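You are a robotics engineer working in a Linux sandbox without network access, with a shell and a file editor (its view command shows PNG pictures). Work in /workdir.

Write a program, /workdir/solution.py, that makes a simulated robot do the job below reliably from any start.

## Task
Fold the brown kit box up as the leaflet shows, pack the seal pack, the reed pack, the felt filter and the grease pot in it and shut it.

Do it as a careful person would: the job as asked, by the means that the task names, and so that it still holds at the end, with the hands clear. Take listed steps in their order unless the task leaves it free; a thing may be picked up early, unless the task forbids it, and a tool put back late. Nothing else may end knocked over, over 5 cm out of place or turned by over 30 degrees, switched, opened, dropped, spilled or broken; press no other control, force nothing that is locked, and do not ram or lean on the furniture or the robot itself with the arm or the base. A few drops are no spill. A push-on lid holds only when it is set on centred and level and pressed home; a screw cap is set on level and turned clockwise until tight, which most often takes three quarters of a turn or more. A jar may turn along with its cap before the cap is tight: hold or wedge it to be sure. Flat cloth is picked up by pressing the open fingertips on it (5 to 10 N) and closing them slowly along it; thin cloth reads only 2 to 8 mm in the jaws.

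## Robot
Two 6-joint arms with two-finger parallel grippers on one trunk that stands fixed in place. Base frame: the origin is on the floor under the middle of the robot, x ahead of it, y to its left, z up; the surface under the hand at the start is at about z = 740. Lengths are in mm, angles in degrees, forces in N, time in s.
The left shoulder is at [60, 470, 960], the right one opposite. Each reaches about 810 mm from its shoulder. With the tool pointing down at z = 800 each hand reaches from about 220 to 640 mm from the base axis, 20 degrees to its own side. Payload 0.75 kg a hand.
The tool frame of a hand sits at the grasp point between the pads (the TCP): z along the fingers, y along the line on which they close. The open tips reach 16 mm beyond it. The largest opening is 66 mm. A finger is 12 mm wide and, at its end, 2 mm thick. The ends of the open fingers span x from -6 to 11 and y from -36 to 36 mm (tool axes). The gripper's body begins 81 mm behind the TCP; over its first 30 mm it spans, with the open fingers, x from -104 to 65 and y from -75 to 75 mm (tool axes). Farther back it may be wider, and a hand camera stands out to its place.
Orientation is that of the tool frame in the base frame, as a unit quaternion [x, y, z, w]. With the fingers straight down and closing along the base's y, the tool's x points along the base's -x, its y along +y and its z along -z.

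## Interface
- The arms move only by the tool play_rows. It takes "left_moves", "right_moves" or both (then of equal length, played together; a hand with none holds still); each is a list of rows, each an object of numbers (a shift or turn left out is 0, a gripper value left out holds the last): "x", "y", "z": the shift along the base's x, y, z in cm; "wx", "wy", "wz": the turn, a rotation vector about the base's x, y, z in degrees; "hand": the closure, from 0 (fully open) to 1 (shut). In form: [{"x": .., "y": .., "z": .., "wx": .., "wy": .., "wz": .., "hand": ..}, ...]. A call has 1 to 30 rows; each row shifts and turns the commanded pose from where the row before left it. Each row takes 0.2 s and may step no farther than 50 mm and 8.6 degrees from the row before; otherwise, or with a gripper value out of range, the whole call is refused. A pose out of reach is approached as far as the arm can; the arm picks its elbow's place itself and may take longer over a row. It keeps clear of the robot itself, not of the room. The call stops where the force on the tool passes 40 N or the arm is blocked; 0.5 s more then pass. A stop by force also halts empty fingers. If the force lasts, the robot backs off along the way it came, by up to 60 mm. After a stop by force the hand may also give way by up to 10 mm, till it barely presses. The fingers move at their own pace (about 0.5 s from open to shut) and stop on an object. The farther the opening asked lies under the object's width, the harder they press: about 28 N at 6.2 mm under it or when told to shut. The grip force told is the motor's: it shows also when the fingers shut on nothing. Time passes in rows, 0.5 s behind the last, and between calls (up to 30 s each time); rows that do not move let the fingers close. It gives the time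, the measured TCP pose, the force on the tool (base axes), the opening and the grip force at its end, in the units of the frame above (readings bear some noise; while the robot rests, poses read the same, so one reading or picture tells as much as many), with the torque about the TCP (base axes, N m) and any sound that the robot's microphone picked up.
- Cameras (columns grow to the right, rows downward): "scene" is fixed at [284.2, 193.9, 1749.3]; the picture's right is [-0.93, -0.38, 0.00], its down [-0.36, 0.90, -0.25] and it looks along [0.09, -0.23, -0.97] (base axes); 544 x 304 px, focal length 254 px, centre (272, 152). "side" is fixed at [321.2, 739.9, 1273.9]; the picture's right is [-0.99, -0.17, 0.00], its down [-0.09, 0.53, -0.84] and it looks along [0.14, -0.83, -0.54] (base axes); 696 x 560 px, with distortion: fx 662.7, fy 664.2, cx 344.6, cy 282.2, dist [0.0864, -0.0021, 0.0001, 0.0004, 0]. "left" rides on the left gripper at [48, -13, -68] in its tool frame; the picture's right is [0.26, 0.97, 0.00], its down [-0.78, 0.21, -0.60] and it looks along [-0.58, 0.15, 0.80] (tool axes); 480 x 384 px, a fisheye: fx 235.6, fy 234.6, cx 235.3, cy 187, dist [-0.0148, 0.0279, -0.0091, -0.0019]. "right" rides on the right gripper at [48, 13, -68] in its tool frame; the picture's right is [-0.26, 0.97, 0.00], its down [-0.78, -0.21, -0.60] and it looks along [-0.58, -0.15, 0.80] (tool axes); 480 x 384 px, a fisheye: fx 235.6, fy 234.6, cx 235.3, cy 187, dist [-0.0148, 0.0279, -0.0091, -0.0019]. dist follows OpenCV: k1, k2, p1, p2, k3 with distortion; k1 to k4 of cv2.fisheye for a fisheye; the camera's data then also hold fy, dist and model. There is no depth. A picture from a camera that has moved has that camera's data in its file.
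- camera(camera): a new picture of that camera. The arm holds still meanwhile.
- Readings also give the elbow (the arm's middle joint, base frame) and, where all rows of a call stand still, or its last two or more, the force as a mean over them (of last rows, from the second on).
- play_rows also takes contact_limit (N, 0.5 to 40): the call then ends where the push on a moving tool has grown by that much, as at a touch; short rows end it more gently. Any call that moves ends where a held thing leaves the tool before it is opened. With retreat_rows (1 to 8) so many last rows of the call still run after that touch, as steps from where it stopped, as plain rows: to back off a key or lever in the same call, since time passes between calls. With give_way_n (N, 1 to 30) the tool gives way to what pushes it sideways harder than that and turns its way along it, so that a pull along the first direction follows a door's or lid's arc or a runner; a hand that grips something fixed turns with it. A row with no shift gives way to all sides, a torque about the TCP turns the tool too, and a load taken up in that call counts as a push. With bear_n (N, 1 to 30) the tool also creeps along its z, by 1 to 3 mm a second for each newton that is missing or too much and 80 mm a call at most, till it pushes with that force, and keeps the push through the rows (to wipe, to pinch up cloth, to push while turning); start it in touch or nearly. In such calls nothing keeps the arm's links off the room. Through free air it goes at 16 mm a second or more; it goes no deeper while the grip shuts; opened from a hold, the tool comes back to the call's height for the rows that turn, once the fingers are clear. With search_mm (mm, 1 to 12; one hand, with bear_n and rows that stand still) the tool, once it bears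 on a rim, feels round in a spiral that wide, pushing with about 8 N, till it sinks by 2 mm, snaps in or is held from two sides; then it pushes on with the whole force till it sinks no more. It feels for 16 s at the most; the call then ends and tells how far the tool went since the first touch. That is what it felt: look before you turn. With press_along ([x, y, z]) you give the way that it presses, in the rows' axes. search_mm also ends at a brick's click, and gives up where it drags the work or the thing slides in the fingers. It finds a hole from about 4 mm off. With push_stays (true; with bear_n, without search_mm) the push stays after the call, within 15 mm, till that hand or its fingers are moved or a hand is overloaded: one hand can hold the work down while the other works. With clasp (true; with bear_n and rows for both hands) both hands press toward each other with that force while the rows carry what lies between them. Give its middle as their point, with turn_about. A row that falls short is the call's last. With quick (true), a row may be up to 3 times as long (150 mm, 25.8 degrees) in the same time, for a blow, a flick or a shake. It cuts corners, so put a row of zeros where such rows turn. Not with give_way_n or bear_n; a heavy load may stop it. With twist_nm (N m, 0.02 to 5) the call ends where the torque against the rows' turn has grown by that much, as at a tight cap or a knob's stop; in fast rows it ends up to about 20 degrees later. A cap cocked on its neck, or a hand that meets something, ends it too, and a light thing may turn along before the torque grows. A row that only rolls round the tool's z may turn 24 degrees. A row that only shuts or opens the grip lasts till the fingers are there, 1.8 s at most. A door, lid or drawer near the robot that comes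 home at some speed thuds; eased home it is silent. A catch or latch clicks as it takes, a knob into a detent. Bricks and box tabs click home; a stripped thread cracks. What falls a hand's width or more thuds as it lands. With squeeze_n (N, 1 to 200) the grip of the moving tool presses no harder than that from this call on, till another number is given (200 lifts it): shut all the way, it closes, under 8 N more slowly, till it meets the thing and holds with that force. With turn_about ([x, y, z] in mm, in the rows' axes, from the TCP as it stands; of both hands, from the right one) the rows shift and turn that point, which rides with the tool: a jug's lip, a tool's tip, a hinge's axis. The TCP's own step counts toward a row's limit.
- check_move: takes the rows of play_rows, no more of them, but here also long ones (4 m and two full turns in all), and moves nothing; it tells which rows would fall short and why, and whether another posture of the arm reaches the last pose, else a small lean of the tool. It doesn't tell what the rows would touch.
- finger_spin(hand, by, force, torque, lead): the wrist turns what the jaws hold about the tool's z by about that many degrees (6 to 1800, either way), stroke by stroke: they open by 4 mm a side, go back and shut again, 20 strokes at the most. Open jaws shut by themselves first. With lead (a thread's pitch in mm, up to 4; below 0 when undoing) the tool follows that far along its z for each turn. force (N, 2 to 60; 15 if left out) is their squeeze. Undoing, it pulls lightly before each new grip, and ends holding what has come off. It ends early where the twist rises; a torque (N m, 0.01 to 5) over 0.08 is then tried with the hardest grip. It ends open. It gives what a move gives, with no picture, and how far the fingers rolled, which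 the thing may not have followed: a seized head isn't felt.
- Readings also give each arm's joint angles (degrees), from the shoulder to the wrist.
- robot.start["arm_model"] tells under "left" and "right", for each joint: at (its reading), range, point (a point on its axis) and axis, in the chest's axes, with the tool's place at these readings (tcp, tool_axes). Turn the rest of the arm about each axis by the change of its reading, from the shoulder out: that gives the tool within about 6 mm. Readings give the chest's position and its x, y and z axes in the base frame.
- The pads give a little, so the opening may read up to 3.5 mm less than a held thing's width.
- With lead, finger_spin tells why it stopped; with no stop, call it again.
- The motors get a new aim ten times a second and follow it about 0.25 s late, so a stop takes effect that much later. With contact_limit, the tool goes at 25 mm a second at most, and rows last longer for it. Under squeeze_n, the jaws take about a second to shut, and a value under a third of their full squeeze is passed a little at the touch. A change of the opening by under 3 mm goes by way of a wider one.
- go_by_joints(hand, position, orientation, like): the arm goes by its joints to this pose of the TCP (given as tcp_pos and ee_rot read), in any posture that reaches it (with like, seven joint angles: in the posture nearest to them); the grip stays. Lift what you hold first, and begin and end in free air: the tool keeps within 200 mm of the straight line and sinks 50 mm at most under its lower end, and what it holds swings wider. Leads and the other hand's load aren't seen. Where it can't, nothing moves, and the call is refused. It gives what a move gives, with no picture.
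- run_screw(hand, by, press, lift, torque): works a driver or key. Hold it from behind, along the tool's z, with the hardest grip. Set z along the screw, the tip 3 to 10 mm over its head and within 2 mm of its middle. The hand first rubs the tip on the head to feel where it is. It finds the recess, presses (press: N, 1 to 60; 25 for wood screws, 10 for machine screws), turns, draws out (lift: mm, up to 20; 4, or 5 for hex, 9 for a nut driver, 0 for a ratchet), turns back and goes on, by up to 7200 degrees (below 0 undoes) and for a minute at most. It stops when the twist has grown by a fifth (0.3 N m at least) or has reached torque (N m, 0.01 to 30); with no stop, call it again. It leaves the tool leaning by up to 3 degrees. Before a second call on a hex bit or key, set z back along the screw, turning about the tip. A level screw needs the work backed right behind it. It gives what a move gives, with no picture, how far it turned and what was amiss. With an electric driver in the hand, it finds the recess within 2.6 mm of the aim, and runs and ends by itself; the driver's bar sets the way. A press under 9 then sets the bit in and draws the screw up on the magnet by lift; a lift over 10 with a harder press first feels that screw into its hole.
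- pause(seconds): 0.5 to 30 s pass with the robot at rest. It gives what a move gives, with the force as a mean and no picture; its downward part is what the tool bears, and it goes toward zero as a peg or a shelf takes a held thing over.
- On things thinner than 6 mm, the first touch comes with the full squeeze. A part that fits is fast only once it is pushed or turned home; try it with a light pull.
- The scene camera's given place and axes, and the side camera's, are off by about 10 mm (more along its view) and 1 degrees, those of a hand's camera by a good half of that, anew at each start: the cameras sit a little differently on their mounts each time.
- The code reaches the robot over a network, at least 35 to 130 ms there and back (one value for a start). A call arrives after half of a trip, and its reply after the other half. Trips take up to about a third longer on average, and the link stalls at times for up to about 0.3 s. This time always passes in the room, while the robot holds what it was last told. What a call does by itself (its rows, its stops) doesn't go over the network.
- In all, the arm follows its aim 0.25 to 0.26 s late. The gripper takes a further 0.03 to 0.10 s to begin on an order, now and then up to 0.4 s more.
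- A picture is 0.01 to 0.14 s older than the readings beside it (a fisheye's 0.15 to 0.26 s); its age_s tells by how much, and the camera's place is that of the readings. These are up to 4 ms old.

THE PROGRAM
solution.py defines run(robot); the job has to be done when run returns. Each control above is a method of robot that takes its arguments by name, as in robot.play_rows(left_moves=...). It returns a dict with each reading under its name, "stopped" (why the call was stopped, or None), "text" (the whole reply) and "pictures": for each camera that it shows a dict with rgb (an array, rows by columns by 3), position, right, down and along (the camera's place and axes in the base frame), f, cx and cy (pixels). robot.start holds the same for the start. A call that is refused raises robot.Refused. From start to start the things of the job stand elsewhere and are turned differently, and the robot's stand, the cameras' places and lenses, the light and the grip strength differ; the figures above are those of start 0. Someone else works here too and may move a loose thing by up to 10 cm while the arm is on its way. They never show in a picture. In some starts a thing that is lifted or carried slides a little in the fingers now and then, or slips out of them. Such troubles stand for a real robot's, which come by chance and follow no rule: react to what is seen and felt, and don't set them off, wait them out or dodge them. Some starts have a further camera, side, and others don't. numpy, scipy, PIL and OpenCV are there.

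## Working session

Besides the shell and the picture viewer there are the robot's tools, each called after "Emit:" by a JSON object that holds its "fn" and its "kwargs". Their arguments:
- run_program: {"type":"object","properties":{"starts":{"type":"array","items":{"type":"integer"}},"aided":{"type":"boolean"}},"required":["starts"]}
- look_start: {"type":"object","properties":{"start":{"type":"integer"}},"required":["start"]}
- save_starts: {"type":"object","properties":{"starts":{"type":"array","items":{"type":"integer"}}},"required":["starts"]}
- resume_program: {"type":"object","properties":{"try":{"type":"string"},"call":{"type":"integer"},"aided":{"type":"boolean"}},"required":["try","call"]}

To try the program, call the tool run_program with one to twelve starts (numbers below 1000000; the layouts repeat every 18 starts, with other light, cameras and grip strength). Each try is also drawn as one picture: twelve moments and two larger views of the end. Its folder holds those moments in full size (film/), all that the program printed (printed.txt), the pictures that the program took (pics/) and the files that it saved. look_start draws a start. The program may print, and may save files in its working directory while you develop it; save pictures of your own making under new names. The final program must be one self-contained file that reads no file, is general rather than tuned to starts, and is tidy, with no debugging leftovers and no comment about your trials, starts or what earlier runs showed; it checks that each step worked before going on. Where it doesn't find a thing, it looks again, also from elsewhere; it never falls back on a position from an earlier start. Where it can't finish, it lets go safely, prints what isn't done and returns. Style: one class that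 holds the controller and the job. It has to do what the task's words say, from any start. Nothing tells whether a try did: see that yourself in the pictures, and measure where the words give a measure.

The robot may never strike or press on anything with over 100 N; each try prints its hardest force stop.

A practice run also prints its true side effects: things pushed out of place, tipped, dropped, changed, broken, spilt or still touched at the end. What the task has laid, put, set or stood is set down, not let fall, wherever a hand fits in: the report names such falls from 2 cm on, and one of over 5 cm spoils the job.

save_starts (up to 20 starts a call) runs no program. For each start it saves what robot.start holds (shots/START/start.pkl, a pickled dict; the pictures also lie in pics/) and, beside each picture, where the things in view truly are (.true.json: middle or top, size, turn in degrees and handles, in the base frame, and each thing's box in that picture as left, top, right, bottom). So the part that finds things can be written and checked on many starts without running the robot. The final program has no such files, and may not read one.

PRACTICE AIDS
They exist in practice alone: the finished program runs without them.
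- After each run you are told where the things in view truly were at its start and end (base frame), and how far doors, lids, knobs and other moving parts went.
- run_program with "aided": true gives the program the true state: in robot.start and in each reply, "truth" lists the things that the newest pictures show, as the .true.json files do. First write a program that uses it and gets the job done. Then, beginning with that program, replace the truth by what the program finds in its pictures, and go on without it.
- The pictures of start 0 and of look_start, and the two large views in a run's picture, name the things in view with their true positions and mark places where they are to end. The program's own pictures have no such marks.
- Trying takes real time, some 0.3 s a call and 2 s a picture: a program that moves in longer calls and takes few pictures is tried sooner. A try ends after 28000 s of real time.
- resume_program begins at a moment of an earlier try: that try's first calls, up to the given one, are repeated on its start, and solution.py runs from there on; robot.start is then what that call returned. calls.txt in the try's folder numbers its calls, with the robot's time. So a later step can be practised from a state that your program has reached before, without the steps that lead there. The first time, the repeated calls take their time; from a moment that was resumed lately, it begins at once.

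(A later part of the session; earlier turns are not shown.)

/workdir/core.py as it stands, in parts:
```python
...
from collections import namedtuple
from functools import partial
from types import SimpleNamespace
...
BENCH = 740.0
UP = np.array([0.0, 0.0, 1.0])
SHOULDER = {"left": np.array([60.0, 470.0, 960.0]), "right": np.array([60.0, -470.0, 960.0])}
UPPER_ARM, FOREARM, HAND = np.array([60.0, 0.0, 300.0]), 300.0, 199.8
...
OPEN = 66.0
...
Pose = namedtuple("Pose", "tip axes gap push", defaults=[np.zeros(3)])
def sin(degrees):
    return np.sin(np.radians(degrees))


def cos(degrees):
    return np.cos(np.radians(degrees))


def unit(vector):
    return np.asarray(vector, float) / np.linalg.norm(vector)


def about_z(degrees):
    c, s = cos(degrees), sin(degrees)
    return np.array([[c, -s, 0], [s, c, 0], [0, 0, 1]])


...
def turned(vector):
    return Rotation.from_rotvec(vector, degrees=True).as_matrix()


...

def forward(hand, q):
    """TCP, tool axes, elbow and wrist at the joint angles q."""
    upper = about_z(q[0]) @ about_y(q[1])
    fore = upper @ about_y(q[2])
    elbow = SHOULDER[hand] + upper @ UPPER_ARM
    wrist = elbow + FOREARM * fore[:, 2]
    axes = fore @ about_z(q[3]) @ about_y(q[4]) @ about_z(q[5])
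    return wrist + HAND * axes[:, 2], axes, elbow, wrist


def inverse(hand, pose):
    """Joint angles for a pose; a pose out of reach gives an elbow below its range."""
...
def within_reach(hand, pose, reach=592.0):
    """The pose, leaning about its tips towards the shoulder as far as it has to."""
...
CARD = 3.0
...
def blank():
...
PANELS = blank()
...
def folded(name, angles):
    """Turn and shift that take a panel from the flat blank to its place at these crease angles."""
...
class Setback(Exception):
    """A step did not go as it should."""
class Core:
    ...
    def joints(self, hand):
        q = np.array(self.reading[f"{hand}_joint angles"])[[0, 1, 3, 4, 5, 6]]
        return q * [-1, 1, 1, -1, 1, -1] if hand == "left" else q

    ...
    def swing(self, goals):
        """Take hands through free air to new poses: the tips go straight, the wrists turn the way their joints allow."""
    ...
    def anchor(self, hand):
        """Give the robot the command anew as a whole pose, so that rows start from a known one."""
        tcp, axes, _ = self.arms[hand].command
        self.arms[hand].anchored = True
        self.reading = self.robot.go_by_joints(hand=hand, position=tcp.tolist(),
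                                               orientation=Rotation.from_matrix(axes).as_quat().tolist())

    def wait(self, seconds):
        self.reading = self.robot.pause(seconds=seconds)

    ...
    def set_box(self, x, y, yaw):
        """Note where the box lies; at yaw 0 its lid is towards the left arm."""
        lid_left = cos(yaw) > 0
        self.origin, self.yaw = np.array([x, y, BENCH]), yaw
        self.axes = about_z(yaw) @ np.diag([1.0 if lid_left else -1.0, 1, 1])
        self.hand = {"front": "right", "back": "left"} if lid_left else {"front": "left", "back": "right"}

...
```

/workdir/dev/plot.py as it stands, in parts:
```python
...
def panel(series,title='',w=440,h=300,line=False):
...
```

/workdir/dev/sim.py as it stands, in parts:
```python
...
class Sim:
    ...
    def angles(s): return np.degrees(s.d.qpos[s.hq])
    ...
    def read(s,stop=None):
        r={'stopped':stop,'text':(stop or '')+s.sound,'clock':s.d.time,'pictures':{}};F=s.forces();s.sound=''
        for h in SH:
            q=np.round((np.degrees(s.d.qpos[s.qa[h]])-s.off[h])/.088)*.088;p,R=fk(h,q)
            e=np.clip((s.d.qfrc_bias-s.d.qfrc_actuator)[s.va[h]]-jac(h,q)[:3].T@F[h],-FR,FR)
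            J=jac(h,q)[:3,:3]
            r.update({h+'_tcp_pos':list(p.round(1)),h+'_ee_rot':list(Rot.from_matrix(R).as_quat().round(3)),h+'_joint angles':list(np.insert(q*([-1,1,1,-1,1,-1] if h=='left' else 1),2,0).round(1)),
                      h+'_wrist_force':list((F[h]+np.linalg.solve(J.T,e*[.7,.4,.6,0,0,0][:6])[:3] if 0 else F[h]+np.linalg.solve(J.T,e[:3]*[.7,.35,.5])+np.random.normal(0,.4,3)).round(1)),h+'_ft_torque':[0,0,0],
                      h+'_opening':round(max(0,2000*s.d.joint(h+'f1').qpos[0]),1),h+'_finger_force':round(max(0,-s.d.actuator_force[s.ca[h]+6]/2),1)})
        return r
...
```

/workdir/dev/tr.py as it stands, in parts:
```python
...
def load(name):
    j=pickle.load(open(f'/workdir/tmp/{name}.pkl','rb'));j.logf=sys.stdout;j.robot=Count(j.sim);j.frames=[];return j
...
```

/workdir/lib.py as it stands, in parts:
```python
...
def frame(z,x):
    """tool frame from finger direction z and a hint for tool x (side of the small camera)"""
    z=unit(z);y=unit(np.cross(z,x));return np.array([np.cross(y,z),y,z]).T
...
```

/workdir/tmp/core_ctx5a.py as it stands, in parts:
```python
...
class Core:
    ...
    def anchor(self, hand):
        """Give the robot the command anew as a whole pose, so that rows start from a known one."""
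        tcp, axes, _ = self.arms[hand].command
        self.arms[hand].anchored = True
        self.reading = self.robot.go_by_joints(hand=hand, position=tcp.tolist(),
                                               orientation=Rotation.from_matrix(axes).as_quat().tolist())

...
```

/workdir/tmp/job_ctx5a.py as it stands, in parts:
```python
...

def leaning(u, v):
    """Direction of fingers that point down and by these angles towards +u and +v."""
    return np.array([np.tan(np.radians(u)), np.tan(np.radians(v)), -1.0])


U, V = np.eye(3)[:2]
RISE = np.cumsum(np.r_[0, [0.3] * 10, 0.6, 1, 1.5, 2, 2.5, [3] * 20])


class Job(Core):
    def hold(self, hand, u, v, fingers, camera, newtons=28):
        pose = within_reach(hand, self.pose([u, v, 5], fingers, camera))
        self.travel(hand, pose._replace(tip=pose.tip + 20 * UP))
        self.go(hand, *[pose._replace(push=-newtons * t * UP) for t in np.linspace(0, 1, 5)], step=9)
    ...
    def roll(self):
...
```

View /workdir/tmp/a.png

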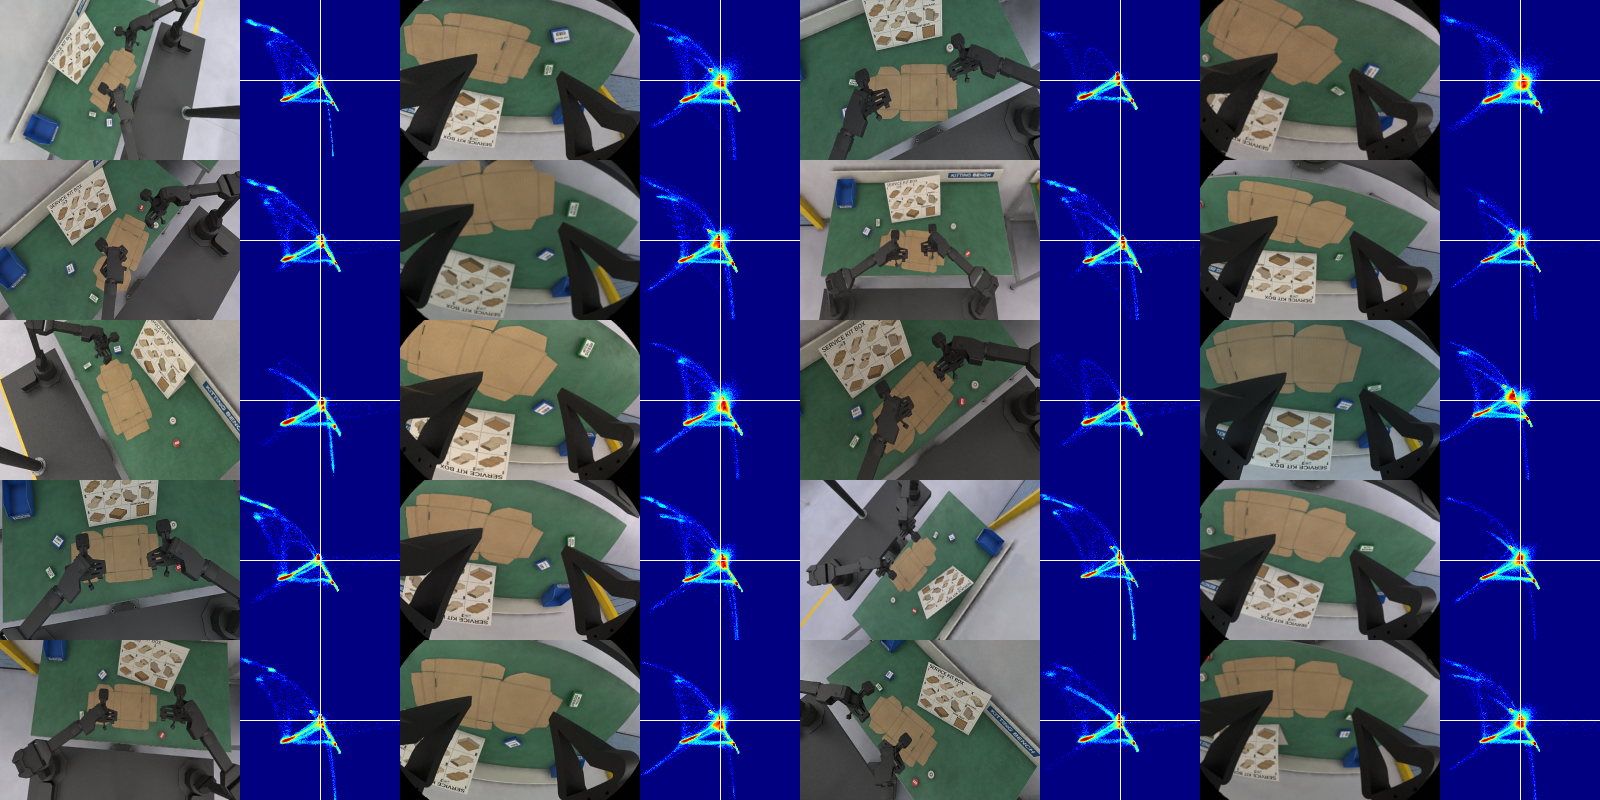

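```bash
cd /workdir; cat > sight.py <<'E'
from core import *

# ---------------------------------------------------------------- pictures
BENCH_TINT = np.array([-0.42, -0.23])  # logarithms of red and of blue over green


def colours(rgb):
    """Masks of the colours on the bench, with the camera's cast taken out."""
    smooth = cv2.GaussianBlur(rgb.astype(np.float32), (0, 0), 0.8) + 4
    tint = np.log(smooth[..., [0, 2]] / smooth[..., [1]])
    bench = (np.linalg.norm(tint - BENCH_TINT, axis=2) < 0.2) & (smooth[..., 1] > 40)
    level = smooth.max(axis=2) / (np.median(smooth[bench, 1]) if bench.sum() > 500 else 100)
    if bench.sum() > 500:
        tint -= np.median(tint[bench], axis=0) - BENCH_TINT
    red, blue, lit = tint[..., 0], tint[..., 1], level > 0.3
    return {"bench": lit & (red < -0.22) & (red > -0.62) & (blue < -0.08) & (blue > -0.4),
            "card": lit & (red > 0.04) & (red < 0.55) & (blue < -0.15) & (red - blue > 0.3),
            "white": (level > 1.15) & (np.abs(red) < 0.2) & (np.abs(blue) < 0.15),
            "blue": lit & (blue > 0.2) & (red < -0.15),
            "green": lit & (red + blue < -0.92) & (blue < -0.3) & (red < -0.4),
            "red": lit & (red > 0.55) & (blue > -0.35),
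            "warmth": smooth[..., 0] - 0.6 * smooth[..., 1]}


def project(view, points):
    """Pixels of points in the base frame."""
    lens, (x, y, z) = view.lens, np.moveaxis((points - view.place) @ view.axes, -1, 0)
    if lens.get("model") == "fisheye":
        radius = np.hypot(x, y) + 1e-9
        angle = np.minimum(np.arctan2(radius, z), 1.6)
        gain = angle * np.polyval([*lens["dist"][::-1], 1], angle**2) / radius
    else:
        k1, k2, _, _, k3 = lens.get("dist", np.zeros(5))
        z = np.maximum(z, 10)
        gain = np.polyval([k3, k2, k1, 1], np.minimum((x * x + y * y) / z**2, 1.5)) / z
    return np.stack([lens["f"] * gain * x + lens["cx"], lens.get("fy", lens["f"]) * gain * y + lens["cy"]], -1) - 0.5


def cover(view, polygons):
    """Mask of what these polygons of pixels cover."""
    mask = np.zeros(view.card.shape, np.uint8)
    for polygon in polygons:
        cv2.fillPoly(mask, [np.round(polygon * 16).astype(np.int32)], 1, shift=4)
    return mask


def sample(image, pixels):
    return map_coordinates(image.astype(np.float32), [pixels[..., 1], pixels[..., 0]], order=1)


def rim(outline):
    """Points round a panel on both its faces, and beside each a second one a little farther round."""
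    points = []
    for a, b in zip(outline, np.roll(outline, -1, axis=0)):
        for p in np.linspace(a, b, 1 + int(np.linalg.norm(b - a) / 6), endpoint=False):
            points.append([[[*(p + ahead * unit(b - a)), z] for ahead in (0, 1)] for z in (0, CARD)])
    return np.array(points)


RIMS = {name: rim(panel.outline) for name, panel in PANELS.items()}
RIM_ENDS = np.cumsum([len(points) for points in RIMS.values()])[:-1]


def box_axes(yaw):
    """At yaw 0 the lid is towards the left arm; u always runs away from the robot."""
    return about_z(yaw) @ np.diag([1.0 if cos(yaw) > 0 else -1.0, 1, 1])


@lru_cache(64)
def box_shape(angles):
    frames = {name: folded(name, dict(angles)) for name in RIMS}
    return np.concatenate([RIMS[name] @ turn.T + shift for name, (turn, shift) in frames.items()])


def box_points(place, angles):
    return box_shape(tuple(angles.items())) @ box_axes(place[2]).T + [place[0], place[1], BENCH]


def box_cover(view, points):
    pixels = project(view, points[:, :, 0])
    return cover(view, np.split(pixels[:, 0], RIM_ENDS) + np.split(pixels[:, 1], RIM_ENDS))


def box_match(views, place, angles):
    """Pixels of card less pixels of bench that the box would cover."""
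    points = box_points(place, angles)
    return sum(float(view.evidence[box_cover(view, points).view(bool)].sum()) for view in views)


def box_edges(view, points, radius):
    """The rim points that stand against the bench, and where the picture has that edge, within `radius` pixels."""
    mask, pixels = box_cover(view, points), project(view, points)
    normal = (pixels[:, 0, 1] - pixels[:, 0, 0]) @ [[0, 1], [-1, 0]]
    normal /= np.linalg.norm(normal, axis=1, keepdims=True) + 1e-9
    index, normal = np.tile(np.arange(len(points)), 2), np.concatenate([normal, -normal])
    face = np.argmax(np.einsum("nfk,nk->nf", pixels[index, :, 0], normal), axis=1)
    at = pixels[index, face, 0]
    outer = np.all([sample(mask, at + d * normal) < 0.3 for d in (1.6, 3, 5)], axis=0)
    outer &= sample(mask, at - 4 * normal) > 0.7
    index, face, normal, at = index[outer], face[outer], normal[outer], at[outer]
    steps = np.arange(-radius - 5, radius + 5.1, 0.5)
    card, bench, warmth = (sample(image, at[:, None] + normal[:, None] * steps[:, None])
                           for image in (view.card, view.bench, view.warmth))
    k, fall = np.arange(10, len(steps) - 10), np.roll(warmth, 2, axis=1) - np.roll(warmth, -2, axis=1)
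    strength = np.maximum(card[:, k - 5], card[:, k - 9]) * np.minimum(bench[:, k + 7], bench[:, k + 10]) * fall[:, k]
    strength *= np.exp(-(steps[k] / radius) ** 2 / 2)
    near = k[np.argmax(strength, axis=1), None] + np.arange(-4, 5)
    weight = np.take_along_axis(fall, near, axis=1)
    weight = np.maximum(weight - 0.4 * weight.max(axis=1, keepdims=True), 1e-6)
    found, target = strength.max(axis=1) > 6, at + normal * np.average(steps[near], 1, weight)[:, None]
    return index[found], face[found], normal[found], target[found]


def edge_misses(view, points, edges):
    index, face, normal, target = edges
    return np.sum((project(view, points[index, face, 0]) - target) * normal, axis=1)


def climb(score, start, steps, rounds):
    """Change one number at a time while the score grows, in steps that halve from round to round."""
    best, top = np.array(start, float), score(np.array(start, float))
    for size in 0.5 ** np.arange(rounds):
        moved = True
        while moved:
            moved = False
            for step in np.concatenate([np.diag(steps), -np.diag(steps)]) * size:
                while (value := score(best + step)) > top:
                    best, top, moved = best + step, value, True
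    return best, top


class Sight(Core):
    def __init__(self, robot):
        super().__init__(robot)
        self.mounts, self.angles = {}, {name: 0.0 for name in PANELS}
        for camera, picture in robot.start["pictures"].items():
            origin, axes = forward(camera, self.joints(camera))[:2] if camera in SHOULDER else (np.zeros(3), np.eye(3))
            self.mounts[camera] = SimpleNamespace(
                place=axes.T @ (picture["position"] - origin), error=np.zeros(6),
                axes=axes.T @ np.array([picture["right"], picture["down"], picture["along"]]).T)

    # ------------------------------------------------------------ looking
    def view(self, camera):
        picture = self.robot.camera(camera=camera)["pictures"][camera]
        return self.seen(camera, picture, self.joints(camera) if camera in SHOULDER else None)

    def seen(self, camera, picture, joints):
        view = SimpleNamespace(camera=camera, lens=picture, joints=joints, **colours(picture["rgb"]))
        view.evidence = view.card.astype(np.int8) - (view.bench | view.white)
        return self.placed(view)

    def placed(self, view):
        """Give a view its camera's place and axes, by what is known of the errors of joints and mounts."""
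        mount, origin, axes = self.mounts[view.camera], np.zeros(3), np.eye(3)
        if view.joints is not None:
            origin, axes = forward(view.camera, view.joints + self.arms[view.camera].offset)[:2]
        view.place = origin + axes @ (mount.place + mount.axes @ mount.error[:3])
        view.axes = axes @ mount.axes @ turned(mount.error[3:])
        return view

    def home(self):
        self.swing({hand: bench_pose([340, 470 * s, 220], leaning(0, 0), [-1, 0, 0], OPEN) for hand, s in HANDS.items()})

    def find_blank(self, views):
        fits = [climb(lambda place: box_match(views, place, self.angles), [440, y, yaw], [32, 32, 12], 5)
                for yaw in (0, 180) for y in (-90, 90)]
        place, match = max(fits, key=lambda fit: fit[1])
        if match < 0.4 * sum(box_cover(view, box_points(place, self.angles)).sum() for view in views):
            raise Setback("the flat box is not to be seen")
        self.set_box(*place)

    def survey(self):
        views, middle = [], np.clip((self.origin + 70 * self.axes[:, 1])[1], -50, 150)
        for hand, s in HANDS.items():
            for x, y, z, ahead, inward, camera in SURVEY:
                pose = bench_pose([x, s * y + middle * (1 if s * middle > 0 else 0.4), z], leaning(ahead, -s * inward),
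                                  [-cos(camera), -s * sin(camera), 0], OPEN)
                self.swing({hand: within_reach(hand, pose)})
                self.wait(0.5)
                views.append(self.view(hand))
            self.home()
        return views

    def fit_errors(self, views):
        """Find the errors of the joints' readings and of the cameras' mounts from views of the flat blank."""
        def apply(x):
            for i, hand in enumerate(HANDS):
                self.arms[hand].offset, self.mounts[hand].error = x[12 * i:12 * i + 12].reshape(2, 6).copy()
            self.mounts["scene"].error = x[24:30].copy()
            for view in views:
                self.placed(view)
            return box_points(x[30:], self.angles)

        def misses(x):
            points = apply(x)
            return np.concatenate([edge_misses(view, points, found) for view, found in zip(views, edges)])

        usual = np.r_[[2, 0.5, 0.7, 4, 1.5, 4, 4, 4, 7, 0.5, 0.5, 0.5] * 2, 8, 8, 14, 0.8, 0.8, 0.8]
        x = np.r_[np.zeros(30), self.place]
        for radius in (40, 24, 12, 6, 3, 3):
            points = apply(x)
            edges = [box_edges(view, points, radius) for view in views]
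            x = least_squares(lambda x: np.r_[softened(misses(x), radius / 4), 2.5 * x[:30] / usual], x,
                              x_scale=np.r_[usual, 5, 5, 1], max_nfev=8).x
        left = np.abs(misses(x))
        self.last_fit = views, edges, x, left
        return len(left) > 60 * len(views) and np.median(left) < 0.6


def softened(misses, scale):
    """Misses whose squares grow only slowly beyond `scale`."""
    return np.sign(misses) * scale * np.sqrt(np.log1p((misses / scale) ** 2))


# Where each hand looks at the blank from: x, y towards its own side, height, lean ahead and inward, roll.
SURVEY = [(380, 230, 200, 0, 0, 0), (390, 200, 110, 0, 0, -50), (430, 180, 100, -15, 45, 0), (370, 60, 120, -5, 12, 10),
          (330, 40, 130, 0, 20, 90), (430, -70, 130, 12, 33, 90), (520, 90, 110, 0, 33, 85), (470, 150, 150, 20, 12, 135),
          (440, 150, 70, 0, 10, 40)]
E
python3 - <<'E'
s=open('/workdir/core.py').read()
s=s.replace("from functools import partial","from functools import lru_cache, partial")
s=s.replace('SHOULDER = {"left": np.array([60.0, 470.0, 960.0]), "right": np.array([60.0, -470.0, 960.0])}','HANDS = {"left": 1, "right": -1}\nSHOULDER = {hand: np.array([60.0, 470.0 * s, 960.0]) for hand, s in HANDS.items()}')
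s=s.replace('''def forward(hand, q):''','''def leaning(u, v):
    """Direction of fingers that point down, and by these angles along the first and the second axis."""
    return np.array([np.tan(np.radians(u)), np.tan(np.radians(v)), -1.0])


def bench_pose(point, fingers, camera, gap):
    """The tips are at `point` over the bench, the fingers point along `fingers`, the camera stands out towards `camera`."""
    z = unit(fingers)
    y = unit(np.cross(z, camera))
    return Pose(point + BENCH * UP, np.array([np.cross(y, z), y, z]).T, gap)


def forward(hand, q):''')
s=s.replace("self.origin, self.yaw = np.array([x, y, BENCH]), yaw","self.origin, self.yaw, self.place = np.array([x, y, BENCH]), yaw, np.array([x, y, yaw])")
open('/workdir/core.py','w').write(s)
E
cat > /tmp/v0.py <<'E'
import sys,pickle,json,time; sys.path[:0]=['/workdir','/workdir/dev']
from sight import *
np.set_printoptions(precision=1,suppress=True,linewidth=200)
P=json.load(open('/workdir/dev/poses.json'))
for s in range(18):
    st=pickle.load(open(f'/workdir/shots/{s}/start.pkl','rb'));j=Sight(SimpleNamespace(start=st));t=time.time()
    try: j.find_blank([j.seen('scene',st['pictures']['scene'],None)]);print(s,(j.place-P[s]+180)%360-180,round(time.time()-t,1),end='; ')
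    except Setback as e: print(s,e)
print()
for m in (-50,150):
  for hand,s in HANDS.items():
    Q=[inverse(hand,within_reach(hand,bench_pose([x, s * y + m * (1 if s * m > 0 else 0.4), z], leaning(a, -s * i),[-cos(c), -s * sin(c), 0], OPEN))) for x,y,z,a,i,c in SURVEY]
    print(np.min(Q,0),np.max(Q,0))
E
python3 /tmp/v0.py
```

```text
0 [ 5.5 -6.7  0.4] 0.3; 1 [-9.7 -2.1  1.2] 0.3; 2 [ 8.6 -2.8  0.5] 0.3; 3 [5.8 6.  0.1] 0.4; 4 [ 9.2 -6.1  0.4] 0.3; 5 [26.9  5.8  0.2] 0.3; 6 [-5.6 -4.9 -1.1] 0.3; 7 [ 11.2 -11.    0.1] 0.3; 8 [10.5 18.3  0.9] 0.3; 9 [ 2.9  9.  -0. ] 0.3; 10 [11.4 -6.8 -0.1] 0.3; 11 [12.4 13.9 -0.1] 0.3; 12 [ 9.  28.3  0. ] 0.3; 13 [11.9 -5.4 -1.1] 0.3; 14 [ 0.7  5.8 -0.1] 0.3; 15 [ 6.6  6.4 -0.3] 0.3; 16 [-26.1  -1.2  -0.4] 0.3; 17 [-7.2  7.   0. ] 0.3; 
[ -54.2   12.9   56.1  -55.9   43.5 -178.9] [-21.3  47.6  97.3   6.2  73.9  17.1]
[ 12.4   5.8  76.3  -2.3  36.4 -23.9] [ 48.4  38.7 105.6  53.3  71.2 169.2]
[ -39.4   -1.2   87.   -47.    32.2 -149.9] [  1.3  32.9 119.2   0.   70.7  31.9]
[  25.9   17.8   38.5   -7.7   47.1 -177. ] [ 56.9  56.9  92.8  56.5  76.2 140.3]
```

```bash
cd /workdir; sed -i 's/(470, 150, 150, 20, 12, 135)/(440, 170, 150, 10, 12, -150)/; s/(390, 200, 110, 0, 0, -50), (430, 180/(390, 200, 110, 0, 0, -50), (430, 180/' sight.py; python3 - <<'E'
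s=open('/workdir/sight.py').read()
s=s[:s.index("SURVEY = [")]+'''SURVEY = [(440, 170, 150, 10, 12, -150), (400, 200, 110, 0, 0, -70), (380, 230, 200, 0, 0, 0), (430, 180, 100, -15, 45, 0),
          (370, 60, 120, -5, 12, 10), (440, 150, 70, 0, 10, 40), (330, 40, 130, 0, 20, 90), (430, -70, 130, 12, 33, 90),
          (520, 90, 110, 0, 33, 85)]
'''
open('/workdir/sight.py','w').write(s)
E
python3 /tmp/v0.py | tail -4; cat > solution.py <<'E'
import sys,pickle; sys.path[:0]=['/workdir','/workdir/dev']
from sight import *
def run(robot):
    j=Sight(robot)
    for h in HANDS: j.anchor(h)
    j.home(); j.wait(.5)
    V=[j.view(c) for c in('scene','left','right')]; j.find_blank(V[:1])
    V+=j.survey(); V.append(j.view('scene'))
    pickle.dump((robot.start,[(v.camera,v.lens,v.joints) for v in V]),open('views.pkl','wb'))
E
```

```text
[ -54.2   12.9   56.1  -55.9   44.4 -135.8] [-21.3  47.6  97.3   0.   73.9 112.6]
[  12.4    5.8   76.3    0.    36.4 -122.3] [ 48.4  38.7 103.5  53.3  71.2 126.8]
[ -39.4   -1.2   87.   -47.    32.2 -111.5] [  1.3  32.9 119.2   0.   70.7 139.1]
[  25.9   17.8   38.5    0.    50.9 -108. ] [ 56.9  56.9  92.8  56.5  76.2 140.3]
```

Emit:
{"fn": "run_program", "kwargs": {"starts": [0,12,3,7,11,16]}}

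```text
start 0: the program ran to its end; ended at 120 s after 68 calls; force stops 0; side effects: none; picture: runs/050_start0/film.png
truly, at the start (base frame, mm): brown kit box middle [449.0, 33.0, 741.0], turned 168.0 degrees; seal pack middle [344.0, 286.0, 750.0], turned -65.0 degrees; brown kit box inside top [448.0, 31.0, 743.0], turned 168.0 degrees; reed pack middle [499.0, 286.0, 749.0], turned -170.0 degrees; felt filter middle [575.0, -433.0, 750.0], turned 25.0 degrees; grease pot middle [417.0, -387.0, 750.0], turned -102.0 degrees; brown kit box lid middle [406.0, -174.0, 741.0], turned to 0.0 degrees (shut 90.0, open 0.0); brown kit box lid flap middle [386.0, -271.0, 741.0], turned to 0.0 degrees (shut 90.0, open 0.0); brown kit box right lid wing middle [300.0, -156.0, 741.0], turned to 0.0 degrees (shut 90.0, open 0.0); brown kit box left lid wing middle [511.0, -199.0, 741.0], turned to 0.0 degrees (shut 90.0, open 0.0); brown kit box back wall middle [427.0, -74.0, 741.0], turned to -0.0 degrees (shut 90.0, open 0.0); brown kit box right front ear middle [355.0, 162.0, 741.0], turned to -0.0 degrees (shut 90.0, open 0.0); brown kit box right back ear middle [311.0, -49.0, 741.0], turned to 0.0 degrees (shut 90.0, open 0.0); brown kit box right side middle [333.0, 56.0, 741.0], turned to 0.0 degrees (shut 90.0, open 0.0); brown kit box front wall middle [470.0, 139.0, 741.0], turned to -0.0 degrees (shut 90.0, open 0.0); brown kit box left back ear middle [543.0, -97.0, 741.0], turned to 0.0 degrees (shut 90.0, open 0.0)
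truly, at the end (base frame, mm): brown kit box middle [449.0, 33.0, 741.0], turned 168.0 degrees; seal pack middle [344.0, 286.0, 750.0], turned -65.0 degrees; brown kit box inside top [448.0, 31.0, 743.0], turned 168.0 degrees; reed pack middle [499.0, 286.0, 749.0], turned -170.0 degrees; felt filter middle [575.0, -433.0, 750.0], turned 25.0 degrees; grease pot middle [417.0, -387.0, 750.0], turned -102.0 degrees; brown kit box lid flap middle [386.0, -271.0, 741.0], turned to 0.0 degrees (shut 90.0, open 0.0); brown kit box lid middle [406.0, -174.0, 741.0], turned to 0.0 degrees (shut 90.0, open 0.0); brown kit box inner wall middle [482.0, 197.0, 741.0], turned to -0.0 degrees (shut 90.0, open 0.0); brown kit box right front ear middle [355.0, 162.0, 741.0], turned to -0.0 degrees (shut 90.0, open 0.0); brown kit box right lid wing middle [300.0, -156.0, 741.0], turned to 0.0 degrees (shut 90.0, open 0.0); brown kit box left lid wing middle [511.0, -199.0, 741.0], turned to 0.0 degrees (shut 90.0, open 0.0); brown kit box wall top middle [476.0, 168.0, 741.0], turned to -0.0 degrees (shut 90.0, open 0.0); brown kit box front wall middle [470.0, 139.0, 741.0], turned to -0.0 degrees (shut 90.0, open 0.0)
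truly, parts that move: brown kit box lid turns from 90 (shut) to 0 (open) degrees: 0 at the start, 0 to 0 on the way, 0 at the end; brown kit box lid flap turns from 90 (shut) to 0 (open) degrees: 0 at the start, 0 to 0 on the way, 0 at the end; brown kit box right lid wing turns from 90 (shut) to 0 (open) degrees: 0 at the start, 0 to 0 on the way, 0 at the end; brown kit box left lid wing turns from 90 (shut) to 0 (open) degrees: 0 at the start, 0 to 0 on the way, 0 at the end; brown kit box back wall turns from 90 (shut) to 0 (open) degrees: -0 at the start, -0 to -0 on the way, -0 at the end; brown kit box right front ear turns from 90 (shut) to 0 (open) degrees: -0 at the start, -0 to -0 on the way, -0 at the end; brown kit box right back ear turns from 90 (shut) to 0 (open) degrees: 0 at the start, 0 to 0 on the way, 0 at the end; brown kit box right side turns from 90 (shut) to 0 (open) degrees: 0 at the start, 0 to 0 on the way, 0 at the end

start 12: the program ran to its end; ended at 119 s after 68 calls; force stops 0; side effects: none; picture: runs/050_start12/film.png
truly, at the start (base frame, mm): brown kit box middle [409.0, -28.0, 741.0], turned -171.0 degrees; seal pack middle [495.0, 354.0, 750.0], turned -125.0 degrees; brown kit box inside top [409.0, -30.0, 743.0], turned -171.0 degrees; reed pack middle [653.0, 356.0, 749.0], turned -38.0 degrees; felt filter middle [459.0, -431.0, 750.0], turned 19.0 degrees; grease pot middle [387.0, -447.0, 750.0], turned -8.0 degrees; brown kit box inner wall middle [383.0, 137.0, 741.0], turned to -0.0 degrees (shut 90.0, open 0.0); brown kit box wall top middle [388.0, 108.0, 741.0], turned to -0.0 degrees (shut 90.0, open 0.0); brown kit box front wall middle [392.0, 79.0, 741.0], turned to -0.0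 degrees (shut 90.0, open 0.0); brown kit box right front ear middle [276.0, 59.0, 741.0], turned to -0.0 degrees (shut 90.0, open 0.0); brown kit box right back ear middle [309.0, -153.0, 741.0], turned to 0.0 degrees (shut 90.0, open 0.0); brown kit box right side middle [292.0, -47.0, 741.0], turned to 0.0 degrees (shut 90.0, open 0.0); brown kit box left front ear middle [509.0, 96.0, 741.0], turned to -0.0 degrees (shut 90.0, open 0.0); brown kit box right lid wing middle [337.0, -257.0, 741.0], turned to 0.0 degrees (shut 90.0, open 0.0); brown kit box back wall middle [426.0, -135.0, 741.0], turned to -0.0 degrees (shut 90.0, open 0.0); brown kit box lid middle [442.0, -237.0, 741.0], turned to 0.0 degrees (shut 90.0, open 0.0)
truly, at the end (base frame, mm): brown kit box middle [409.0, -28.0, 741.0], turned -171.0 degrees; seal pack middle [495.0, 354.0, 750.0], turned -125.0 degrees; brown kit box inside top [409.0, -30.0, 743.0], turned -171.0 degrees; reed pack middle [653.0, 356.0, 749.0], turned -38.0 degrees; felt filter middle [459.0, -431.0, 750.0], turned 19.0 degrees; grease pot middle [387.0, -447.0, 750.0], turned -8.0 degrees; brown kit box lid flap middle [458.0, -334.0, 741.0], turned to 0.0 degrees (shut 90.0, open 0.0); brown kit box right lid wing middle [337.0, -257.0, 741.0], turned to 0.0 degrees (shut 90.0, open 0.0); brown kit box lid middle [442.0, -237.0, 741.0], turned to 0.0 degrees (shut 90.0, open 0.0); brown kit box right back ear middle [309.0, -153.0, 741.0], turned to 0.0 degrees (shut 90.0, open 0.0); brown kit box left lid wing middle [549.0, -223.0, 741.0], turned to 0.0 degrees (shut 90.0, open 0.0); brown kit box inner wall middle [383.0, 137.0, 741.0], turned to -0.0 degrees (shut 90.0, open 0.0); brown kit box back wall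 middle [426.0, -135.0, 741.0], turned to -0.0 degrees (shut 90.0, open 0.0); brown kit box wall top middle [388.0, 108.0, 741.0], turned to -0.0 degrees (shut 90.0, open 0.0)
truly, parts that move: brown kit box inner wall turns from 90 (shut) to 0 (open) degrees: -0 at the start, -0 to -0 on the way, -0 at the end; brown kit box wall top turns from 90 (shut) to 0 (open) degrees: -0 at the start, -0 to -0 on the way, -0 at the end; brown kit box front wall turns from 90 (shut) to 0 (open) degrees: -0 at the start, -0 to -0 on the way, -0 at the end; brown kit box right front ear turns from 90 (shut) to 0 (open) degrees: -0 at the start, -0 to -0 on the way, -0 at the end; brown kit box right back ear turns from 90 (shut) to 0 (open) degrees: 0 at the start, 0 to 0 on the way, 0 at the end; brown kit box right side turns from 90 (shut) to 0 (open) degrees: 0 at the start, 0 to 0 on the way, 0 at the end; brown kit box left front ear turns from 90 (shut) to 0 (open) degrees: -0 at the start, -0 to -0 on the way, -0 at the end; brown kit box right lid wing turns from 90 (shut) to 0 (open) degrees: 0 at the start, 0 to 0 on the way, 0 at the end

start 3: the program ran to its end; ended at 118 s after 68 calls; force stops 0; side effects: none; picture: runs/050_start3/film.png
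truly, at the start (base frame, mm): brown kit box middle [424.0, -60.0, 741.0], turned 18.0 degrees; seal pack middle [586.0, 332.0, 750.0], turned 160.0 degrees; brown kit box inside top [424.0, -58.0, 743.0], turned 18.0 degrees; reed pack middle [347.0, 329.0, 749.0], turned 14.0 degrees; felt filter middle [335.0, -308.0, 750.0], turned 102.0 degrees; grease pot middle [501.0, -331.0, 750.0], turned -69.0 degrees; brown kit box lid middle [359.0, 141.0, 741.0], turned to -0.0 degrees (shut 90.0, open 0.0); brown kit box left lid wing middle [256.0, 111.0, 741.0], turned to 0.0 degrees (shut 90.0, open 0.0); brown kit box lid flap middle [329.0, 235.0, 741.0], turned to 0.0 degrees (shut 90.0, open 0.0); brown kit box back wall middle [391.0, 43.0, 741.0], turned to -0.0 degrees (shut 90.0, open 0.0); brown kit box right lid wing middle [460.0, 177.0, 741.0], turned to 0.0 degrees (shut 90.0, open 0.0); brown kit box left back ear middle [279.0, 6.0, 741.0], turned to 0.0 degrees (shut 90.0, open 0.0); brown kit box left side middle [312.0, -96.0, 741.0], turned to 0.0 degrees (shut 90.0, open 0.0); brown kit box left front ear middle [345.0, -199.0, 741.0], turned to -0.0 degrees (shut 90.0, open 0.0); brown kit box right back ear middle [503.0, 79.0, 741.0], turned to 0.0 degrees (shut 90.0, open 0.0); brown kit box front wall middle [457.0, -163.0, 741.0], turned to -0.0 degrees (shut 90.0, open 0.0)
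truly, at the end (base frame, mm): brown kit box middle [424.0, -60.0, 741.0], turned 18.0 degrees; seal pack middle [586.0, 332.0, 750.0], turned 160.0 degrees; brown kit box inside top [424.0, -58.0, 743.0], turned 18.0 degrees; reed pack middle [347.0, 329.0, 749.0], turned 14.0 degrees; felt filter middle [335.0, -308.0, 750.0], turned 102.0 degrees; grease pot middle [501.0, -331.0, 750.0], turned -69.0 degrees; brown kit box lid flap middle [329.0, 235.0, 741.0], turned to 0.0 degrees (shut 90.0, open 0.0); brown kit box left front ear middle [345.0, -199.0, 741.0], turned to -0.0 degrees (shut 90.0, open 0.0); brown kit box inner wall middle [476.0, -219.0, 741.0], turned to -0.0 degrees (shut 90.0, open 0.0); brown kit box wall top middle [467.0, -191.0, 741.0], turned to -0.0 degrees (shut 90.0, open 0.0); brown kit box right lid wing middle [460.0, 177.0, 741.0], turned to 0.0 degrees (shut 90.0, open 0.0); brown kit box front wall middle [457.0, -163.0, 741.0], turned to -0.0 degrees (shut 90.0, open 0.0); brown kit box lid middle [359.0, 141.0, 741.0], turned to -0.0 degrees (shut 90.0, open 0.0); brown kit box left lid wing middle [256.0, 111.0, 741.0], turned to 0.0 degrees (shut 90.0, open 0.0); brown kit box left side middle [312.0, -96.0, 741.0], turned to 0.0 degrees (shut 90.0, open 0.0)
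truly, parts that move: brown kit box lid turns from 90 (shut) to 0 (open) degrees: -0 at the start, -0 to -0 on the way, -0 at the end; brown kit box left lid wing turns from 90 (shut) to 0 (open) degrees: 0 at the start, 0 to 0 on the way, 0 at the end; brown kit box lid flap turns from 90 (shut) to 0 (open) degrees: 0 at the start, 0 to 0 on the way, 0 at the end; brown kit box back wall turns from 90 (shut) to 0 (open) degrees: -0 at the start, -0 to -0 on the way, -0 at the end; brown kit box right lid wing turns from 90 (shut) to 0 (open) degrees: 0 at the start, 0 to 0 on the way, 0 at the end; brown kit box left back ear turns from 90 (shut) to 0 (open) degrees: 0 at the start, 0 to 0 on the way, 0 at the end; brown kit box left side turns from 90 (shut) to 0 (open) degrees: 0 at the start, 0 to 0 on the way, 0 at the end; brown kit box left front ear turns from 90 (shut) to 0 (open) degrees: -0 at the start, -0 to -0 on the way, -0 at the end

start 7: the program ran to its end; ended at 116 s after 68 calls; force stops 0; side effects: none; picture: runs/050_start7/film.png
truly, at the start (base frame, mm): brown kit box middle [435.0, -75.0, 741.0], turned 10.0 degrees; seal pack middle [565.0, 282.0, 750.0], turned 82.0 degrees; brown kit box inside top [434.0, -73.0, 743.0], turned 10.0 degrees; reed pack middle [446.0, 356.0, 749.0], turned -64.0 degrees; felt filter middle [305.0, -371.0, 750.0], turned -73.0 degrees; grease pot middle [277.0, -254.0, 750.0], turned -39.0 degrees; brown kit box left front ear middle [338.0, -202.0, 741.0], turned to -0.0 degrees (shut 90.0, open 0.0); brown kit box front wall middle [454.0, -181.0, 741.0], turned to -0.0 degrees (shut 90.0, open 0.0); brown kit box wall top middle [460.0, -211.0, 741.0], turned to -0.0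 degrees (shut 90.0, open 0.0); brown kit box left lid wing middle [290.0, 117.0, 741.0], turned to 0.0 degrees (shut 90.0, open 0.0); brown kit box lid middle [396.0, 133.0, 741.0], turned to 0.0 degrees (shut 90.0, open 0.0); brown kit box left side middle [319.0, -96.0, 741.0], turned to 0.0 degrees (shut 90.0, open 0.0); brown kit box inner wall middle [465.0, -240.0, 741.0], turned to -0.0 degrees (shut 90.0, open 0.0); brown kit box back wall middle [415.0, 32.0, 741.0], turned to -0.0 degrees (shut 90.0, open 0.0); brown kit box left back ear middle [299.0, 9.0, 741.0], turned to 0.0 degrees (shut 90.0, open 0.0); brown kit box lid flap middle [379.0, 230.0, 741.0], turned to 0.0 degrees (shut 90.0, open 0.0)
truly, at the end (base frame, mm): brown kit box middle [435.0, -75.0, 741.0], turned 10.0 degrees; seal pack middle [565.0, 282.0, 750.0], turned 82.0 degrees; brown kit box inside top [434.0, -73.0, 743.0], turned 10.0 degrees; reed pack middle [446.0, 356.0, 749.0], turned -64.0 degrees; felt filter middle [305.0, -371.0, 750.0], turned -73.0 degrees; grease pot middle [277.0, -254.0, 750.0], turned -39.0 degrees; brown kit box lid flap middle [379.0, 230.0, 741.0], turned to 0.0 degrees (shut 90.0, open 0.0); brown kit box inner wall middle [465.0, -240.0, 741.0], turned to -0.0 degrees (shut 90.0, open 0.0); brown kit box left front ear middle [338.0, -202.0, 741.0], turned to -0.0 degrees (shut 90.0, open 0.0); brown kit box wall top middle [460.0, -211.0, 741.0], turned to -0.0 degrees (shut 90.0, open 0.0); brown kit box front wall middle [454.0, -181.0, 741.0], turned to -0.0 degrees (shut 90.0, open 0.0); brown kit box lid middle [396.0, 133.0, 741.0], turned to 0.0 degrees (shut 90.0, open 0.0); brown kit box right lid wing middle [502.0, 156.0, 741.0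], turned to 0.0 degrees (shut 90.0, open 0.0); brown kit box left lid wing middle [290.0, 117.0, 741.0], turned to 0.0 degrees (shut 90.0, open 0.0); brown kit box left side middle [319.0, -96.0, 741.0], turned to 0.0 degrees (shut 90.0, open 0.0)
truly, parts that move: brown kit box left front ear turns from 90 (shut) to 0 (open) degrees: -0 at the start, -0 to -0 on the way, -0 at the end; brown kit box front wall turns from 90 (shut) to 0 (open) degrees: -0 at the start, -0 to -0 on the way, -0 at the end; brown kit box wall top turns from 90 (shut) to 0 (open) degrees: -0 at the start, -0 to -0 on the way, -0 at the end; brown kit box left lid wing turns from 90 (shut) to 0 (open) degrees: 0 at the start, 0 to 0 on the way, 0 at the end; brown kit box lid turns from 90 (shut) to 0 (open) degrees: 0 at the start, 0 to 0 on the way, 0 at the end; brown kit box left side turns from 90 (shut) to 0 (open) degrees: 0 at the start, 0 to 0 on the way, 0 at the end; brown kit box inner wall turns from 90 (shut) to 0 (open) degrees: -0 at the start, -0 to -0 on the way, -0 at the end; brown kit box back wall turns from 90 (shut) to 0 (open) degrees: -0 at the start, -0 to -0 on the way, -0 at the end

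start 11: the program ran to its end; ended at 118 s after 68 calls; force stops 0; side effects: none; picture: runs/050_start11/film.png
truly, at the start (base frame, mm): brown kit box middle [434.0, -36.0, 741.0], turned -4.0 degrees; seal pack middle [582.0, 464.0, 750.0], turned 66.0 degrees; brown kit box inside top [434.0, -34.0, 743.0], turned -4.0 degrees; reed pack middle [444.0, 372.0, 749.0], turned -78.0 degrees; felt filter middle [494.0, -325.0, 750.0], turned -32.0 degrees; grease pot middle [707.0, -245.0, 750.0], turned -163.0 degrees; brown kit box left front ear middle [308.0, -134.0, 741.0], turned to -0.0 degrees (shut 90.0, open 0.0); brown kit box front wall middle [425.0, -144.0, 741.0], turned to -0.0 degrees (shut 90.0, open 0.0); brown kit box left side middle [316.0, -27.0, 741.0], turned to 0.0 degrees (shut 90.0, open 0.0); brown kit box wall top middle [423.0, -174.0, 741.0], turned to -0.0 degrees (shut 90.0, open 0.0); brown kit box inner wall middle [421.0, -203.0, 741.0], turned to -0.0 degrees (shut 90.0, open 0.0); brown kit box left back ear middle [324.0, 81.0, 741.0], turned to 0.0 degrees (shut 90.0, open 0.0); brown kit box right front ear middle [543.0, -152.0, 741.0], turned to -0.0 degrees (shut 90.0, open 0.0); brown kit box left lid wing middle [343.0, 186.0, 741.0], turned to 0.0 degrees (shut 90.0, open 0.0); brown kit box back wall middle [442.0, 72.0, 741.0], turned to -0.0 degrees (shut 90.0, open 0.0); brown kit box right side middle [551.0, -45.0, 741.0], turned to 0.0 degrees (shut 90.0, open 0.0)
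truly, at the end (base frame, mm): brown kit box middle [434.0, -36.0, 741.0], turned -4.0 degrees; seal pack middle [582.0, 464.0, 750.0], turned 66.0 degrees; brown kit box inside top [434.0, -34.0, 743.0], turned -4.0 degrees; reed pack middle [444.0, 372.0, 749.0], turned -78.0 degrees; felt filter middle [494.0, -325.0, 750.0], turned -32.0 degrees; grease pot middle [707.0, -245.0, 750.0], turned -163.0 degrees; brown kit box lid flap middle [457.0, 273.0, 741.0], turned to 0.0 degrees (shut 90.0, open 0.0); brown kit box inner wall middle [421.0, -203.0, 741.0], turned to -0.0 degrees (shut 90.0, open 0.0); brown kit box left lid wing middle [343.0, 186.0, 741.0], turned to 0.0 degrees (shut 90.0, open 0.0); brown kit box wall top middle [423.0, -174.0, 741.0], turned to -0.0 degrees (shut 90.0, open 0.0); brown kit box lid middle [450.0, 175.0, 741.0], turned to 0.0 degrees (shut 90.0, open 0.0); brown kit box front wall middle [425.0, -144.0, 741.0], turned to -0.0 degrees (shut 90.0, open 0.0); brown kit box left front ear middle [308.0, -134.0, 741.0], turned to -0.0 degrees (shut 90.0, open 0.0); brown kit box right lid wing middle [557.0, 170.0, 741.0], turned to 0.0 degrees (shut 90.0, open 0.0); brown kit box right front ear middle [543.0, -152.0, 741.0], turned to -0.0 degrees (shut 90.0, open 0.0)
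truly, parts that move: brown kit box left front ear turns from 90 (shut) to 0 (open) degrees: -0 at the start, -0 to -0 on the way, -0 at the end; brown kit box front wall turns from 90 (shut) to 0 (open) degrees: -0 at the start, -0 to -0 on the way, -0 at the end; brown kit box left side turns from 90 (shut) to 0 (open) degrees: 0 at the start, 0 to 0 on the way, 0 at the end; brown kit box wall top turns from 90 (shut) to 0 (open) degrees: -0 at the start, -0 to -0 on the way, -0 at the end; brown kit box inner wall turns from 90 (shut) to 0 (open) degrees: -0 at the start, -0 to -0 on the way, -0 at the end; brown kit box left back ear turns from 90 (shut) to 0 (open) degrees: 0 at the start, 0 to 0 on the way, 0 at the end; brown kit box right front ear turns from 90 (shut) to 0 (open) degrees: -0 at the start, -0 to -0 on the way, -0 at the end; brown kit box left lid wing turns from 90 (shut) to 0 (open) degrees: 0 at the start, 0 to 0 on the way, 0 at the end

start 16: the program ran to its end; ended at 117 s after 68 calls; force stops 0; side effects: none; picture: runs/050_start16/film.png
truly, at the start (base frame, mm): brown kit box middle [490.0, -49.0, 741.0], turned 9.0 degrees; seal pack middle [655.0, 361.0, 750.0], turned -167.0 degrees; brown kit box inside top [490.0, -47.0, 743.0], turned 9.0 degrees; reed pack middle [536.0, 344.0, 749.0], turned -92.0 degrees; felt filter middle [443.0, -321.0, 750.0], turned 115.0 degrees; grease pot middle [339.0, -278.0, 750.0], turned 98.0 degrees; brown kit box left front ear middle [391.0, -174.0, 741.0], turned to -0.0 degrees (shut 90.0, open 0.0); brown kit box left side middle [373.0, -68.0, 741.0], turned to 0.0 degrees (shut 90.0, open 0.0); brown kit box left lid wing middle [349.0, 145.0,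 741.0], turned to 0.0 degrees (shut 90.0, open 0.0); brown kit box left back ear middle [356.0, 38.0, 741.0], turned to 0.0 degrees (shut 90.0, open 0.0); brown kit box front wall middle [508.0, -156.0, 741.0], turned to -0.0 degrees (shut 90.0, open 0.0); brown kit box wall top middle [513.0, -185.0, 741.0], turned to -0.0 degrees (shut 90.0, open 0.0); brown kit box lid middle [455.0, 160.0, 741.0], turned to 0.0 degrees (shut 90.0, open 0.0); brown kit box inner wall middle [517.0, -214.0, 741.0], turned to -0.0 degrees (shut 90.0, open 0.0); brown kit box back wall middle [472.0, 58.0, 741.0], turned to -0.0 degrees (shut 90.0, open 0.0); brown kit box lid flap middle [439.0, 257.0, 741.0], turned to 0.0 degrees (shut 90.0, open 0.0)
truly, at the end (base frame, mm): brown kit box middle [490.0, -49.0, 741.0], turned 9.0 degrees; seal pack middle [655.0, 361.0, 750.0], turned -167.0 degrees; brown kit box inside top [490.0, -47.0, 743.0], turned 9.0 degrees; reed pack middle [536.0, 344.0, 749.0], turned -92.0 degrees; felt filter middle [443.0, -321.0, 750.0], turned 115.0 degrees; grease pot middle [339.0, -278.0, 750.0], turned 98.0 degrees; brown kit box lid flap middle [439.0, 257.0, 741.0], turned to 0.0 degrees (shut 90.0, open 0.0); brown kit box left front ear middle [391.0, -174.0, 741.0], turned to -0.0 degrees (shut 90.0, open 0.0); brown kit box inner wall middle [517.0, -214.0, 741.0], turned to -0.0 degrees (shut 90.0, open 0.0); brown kit box wall top middle [513.0, -185.0, 741.0], turned to -0.0 degrees (shut 90.0, open 0.0); brown kit box left lid wing middle [349.0, 145.0, 741.0], turned to 0.0 degrees (shut 90.0, open 0.0); brown kit box lid middle [455.0, 160.0, 741.0], turned to 0.0 degrees (shut 90.0, open 0.0); brown kit box front wall middle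 [508.0, -156.0, 741.0], turned to -0.0 degrees (shut 90.0, open 0.0); brown kit box right lid wing middle [561.0, 180.0, 741.0], turned to 0.0 degrees (shut 90.0, open 0.0)
truly, parts that move: brown kit box left front ear turns from 90 (shut) to 0 (open) degrees: -0 at the start, -0 to -0 on the way, -0 at the end; brown kit box left side turns from 90 (shut) to 0 (open) degrees: 0 at the start, 0 to 0 on the way, 0 at the end; brown kit box left lid wing turns from 90 (shut) to 0 (open) degrees: 0 at the start, 0 to 0 on the way, 0 at the end; brown kit box left back ear turns from 90 (shut) to 0 (open) degrees: 0 at the start, 0 to 0 on the way, 0 at the end; brown kit box front wall turns from 90 (shut) to 0 (open) degrees: -0 at the start, -0 to -0 on the way, -0 at the end; brown kit box wall top turns from 90 (shut) to 0 (open) degrees: -0 at the start, -0 to -0 on the way, -0 at the end; brown kit box lid turns from 90 (shut) to 0 (open) degrees: 0 at the start, 0 to 0 on the way, 0 at the end; brown kit box inner wall turns from 90 (shut) to 0 (open) degrees: -0 at the start, -0 to -0 on the way, -0 at the end
```

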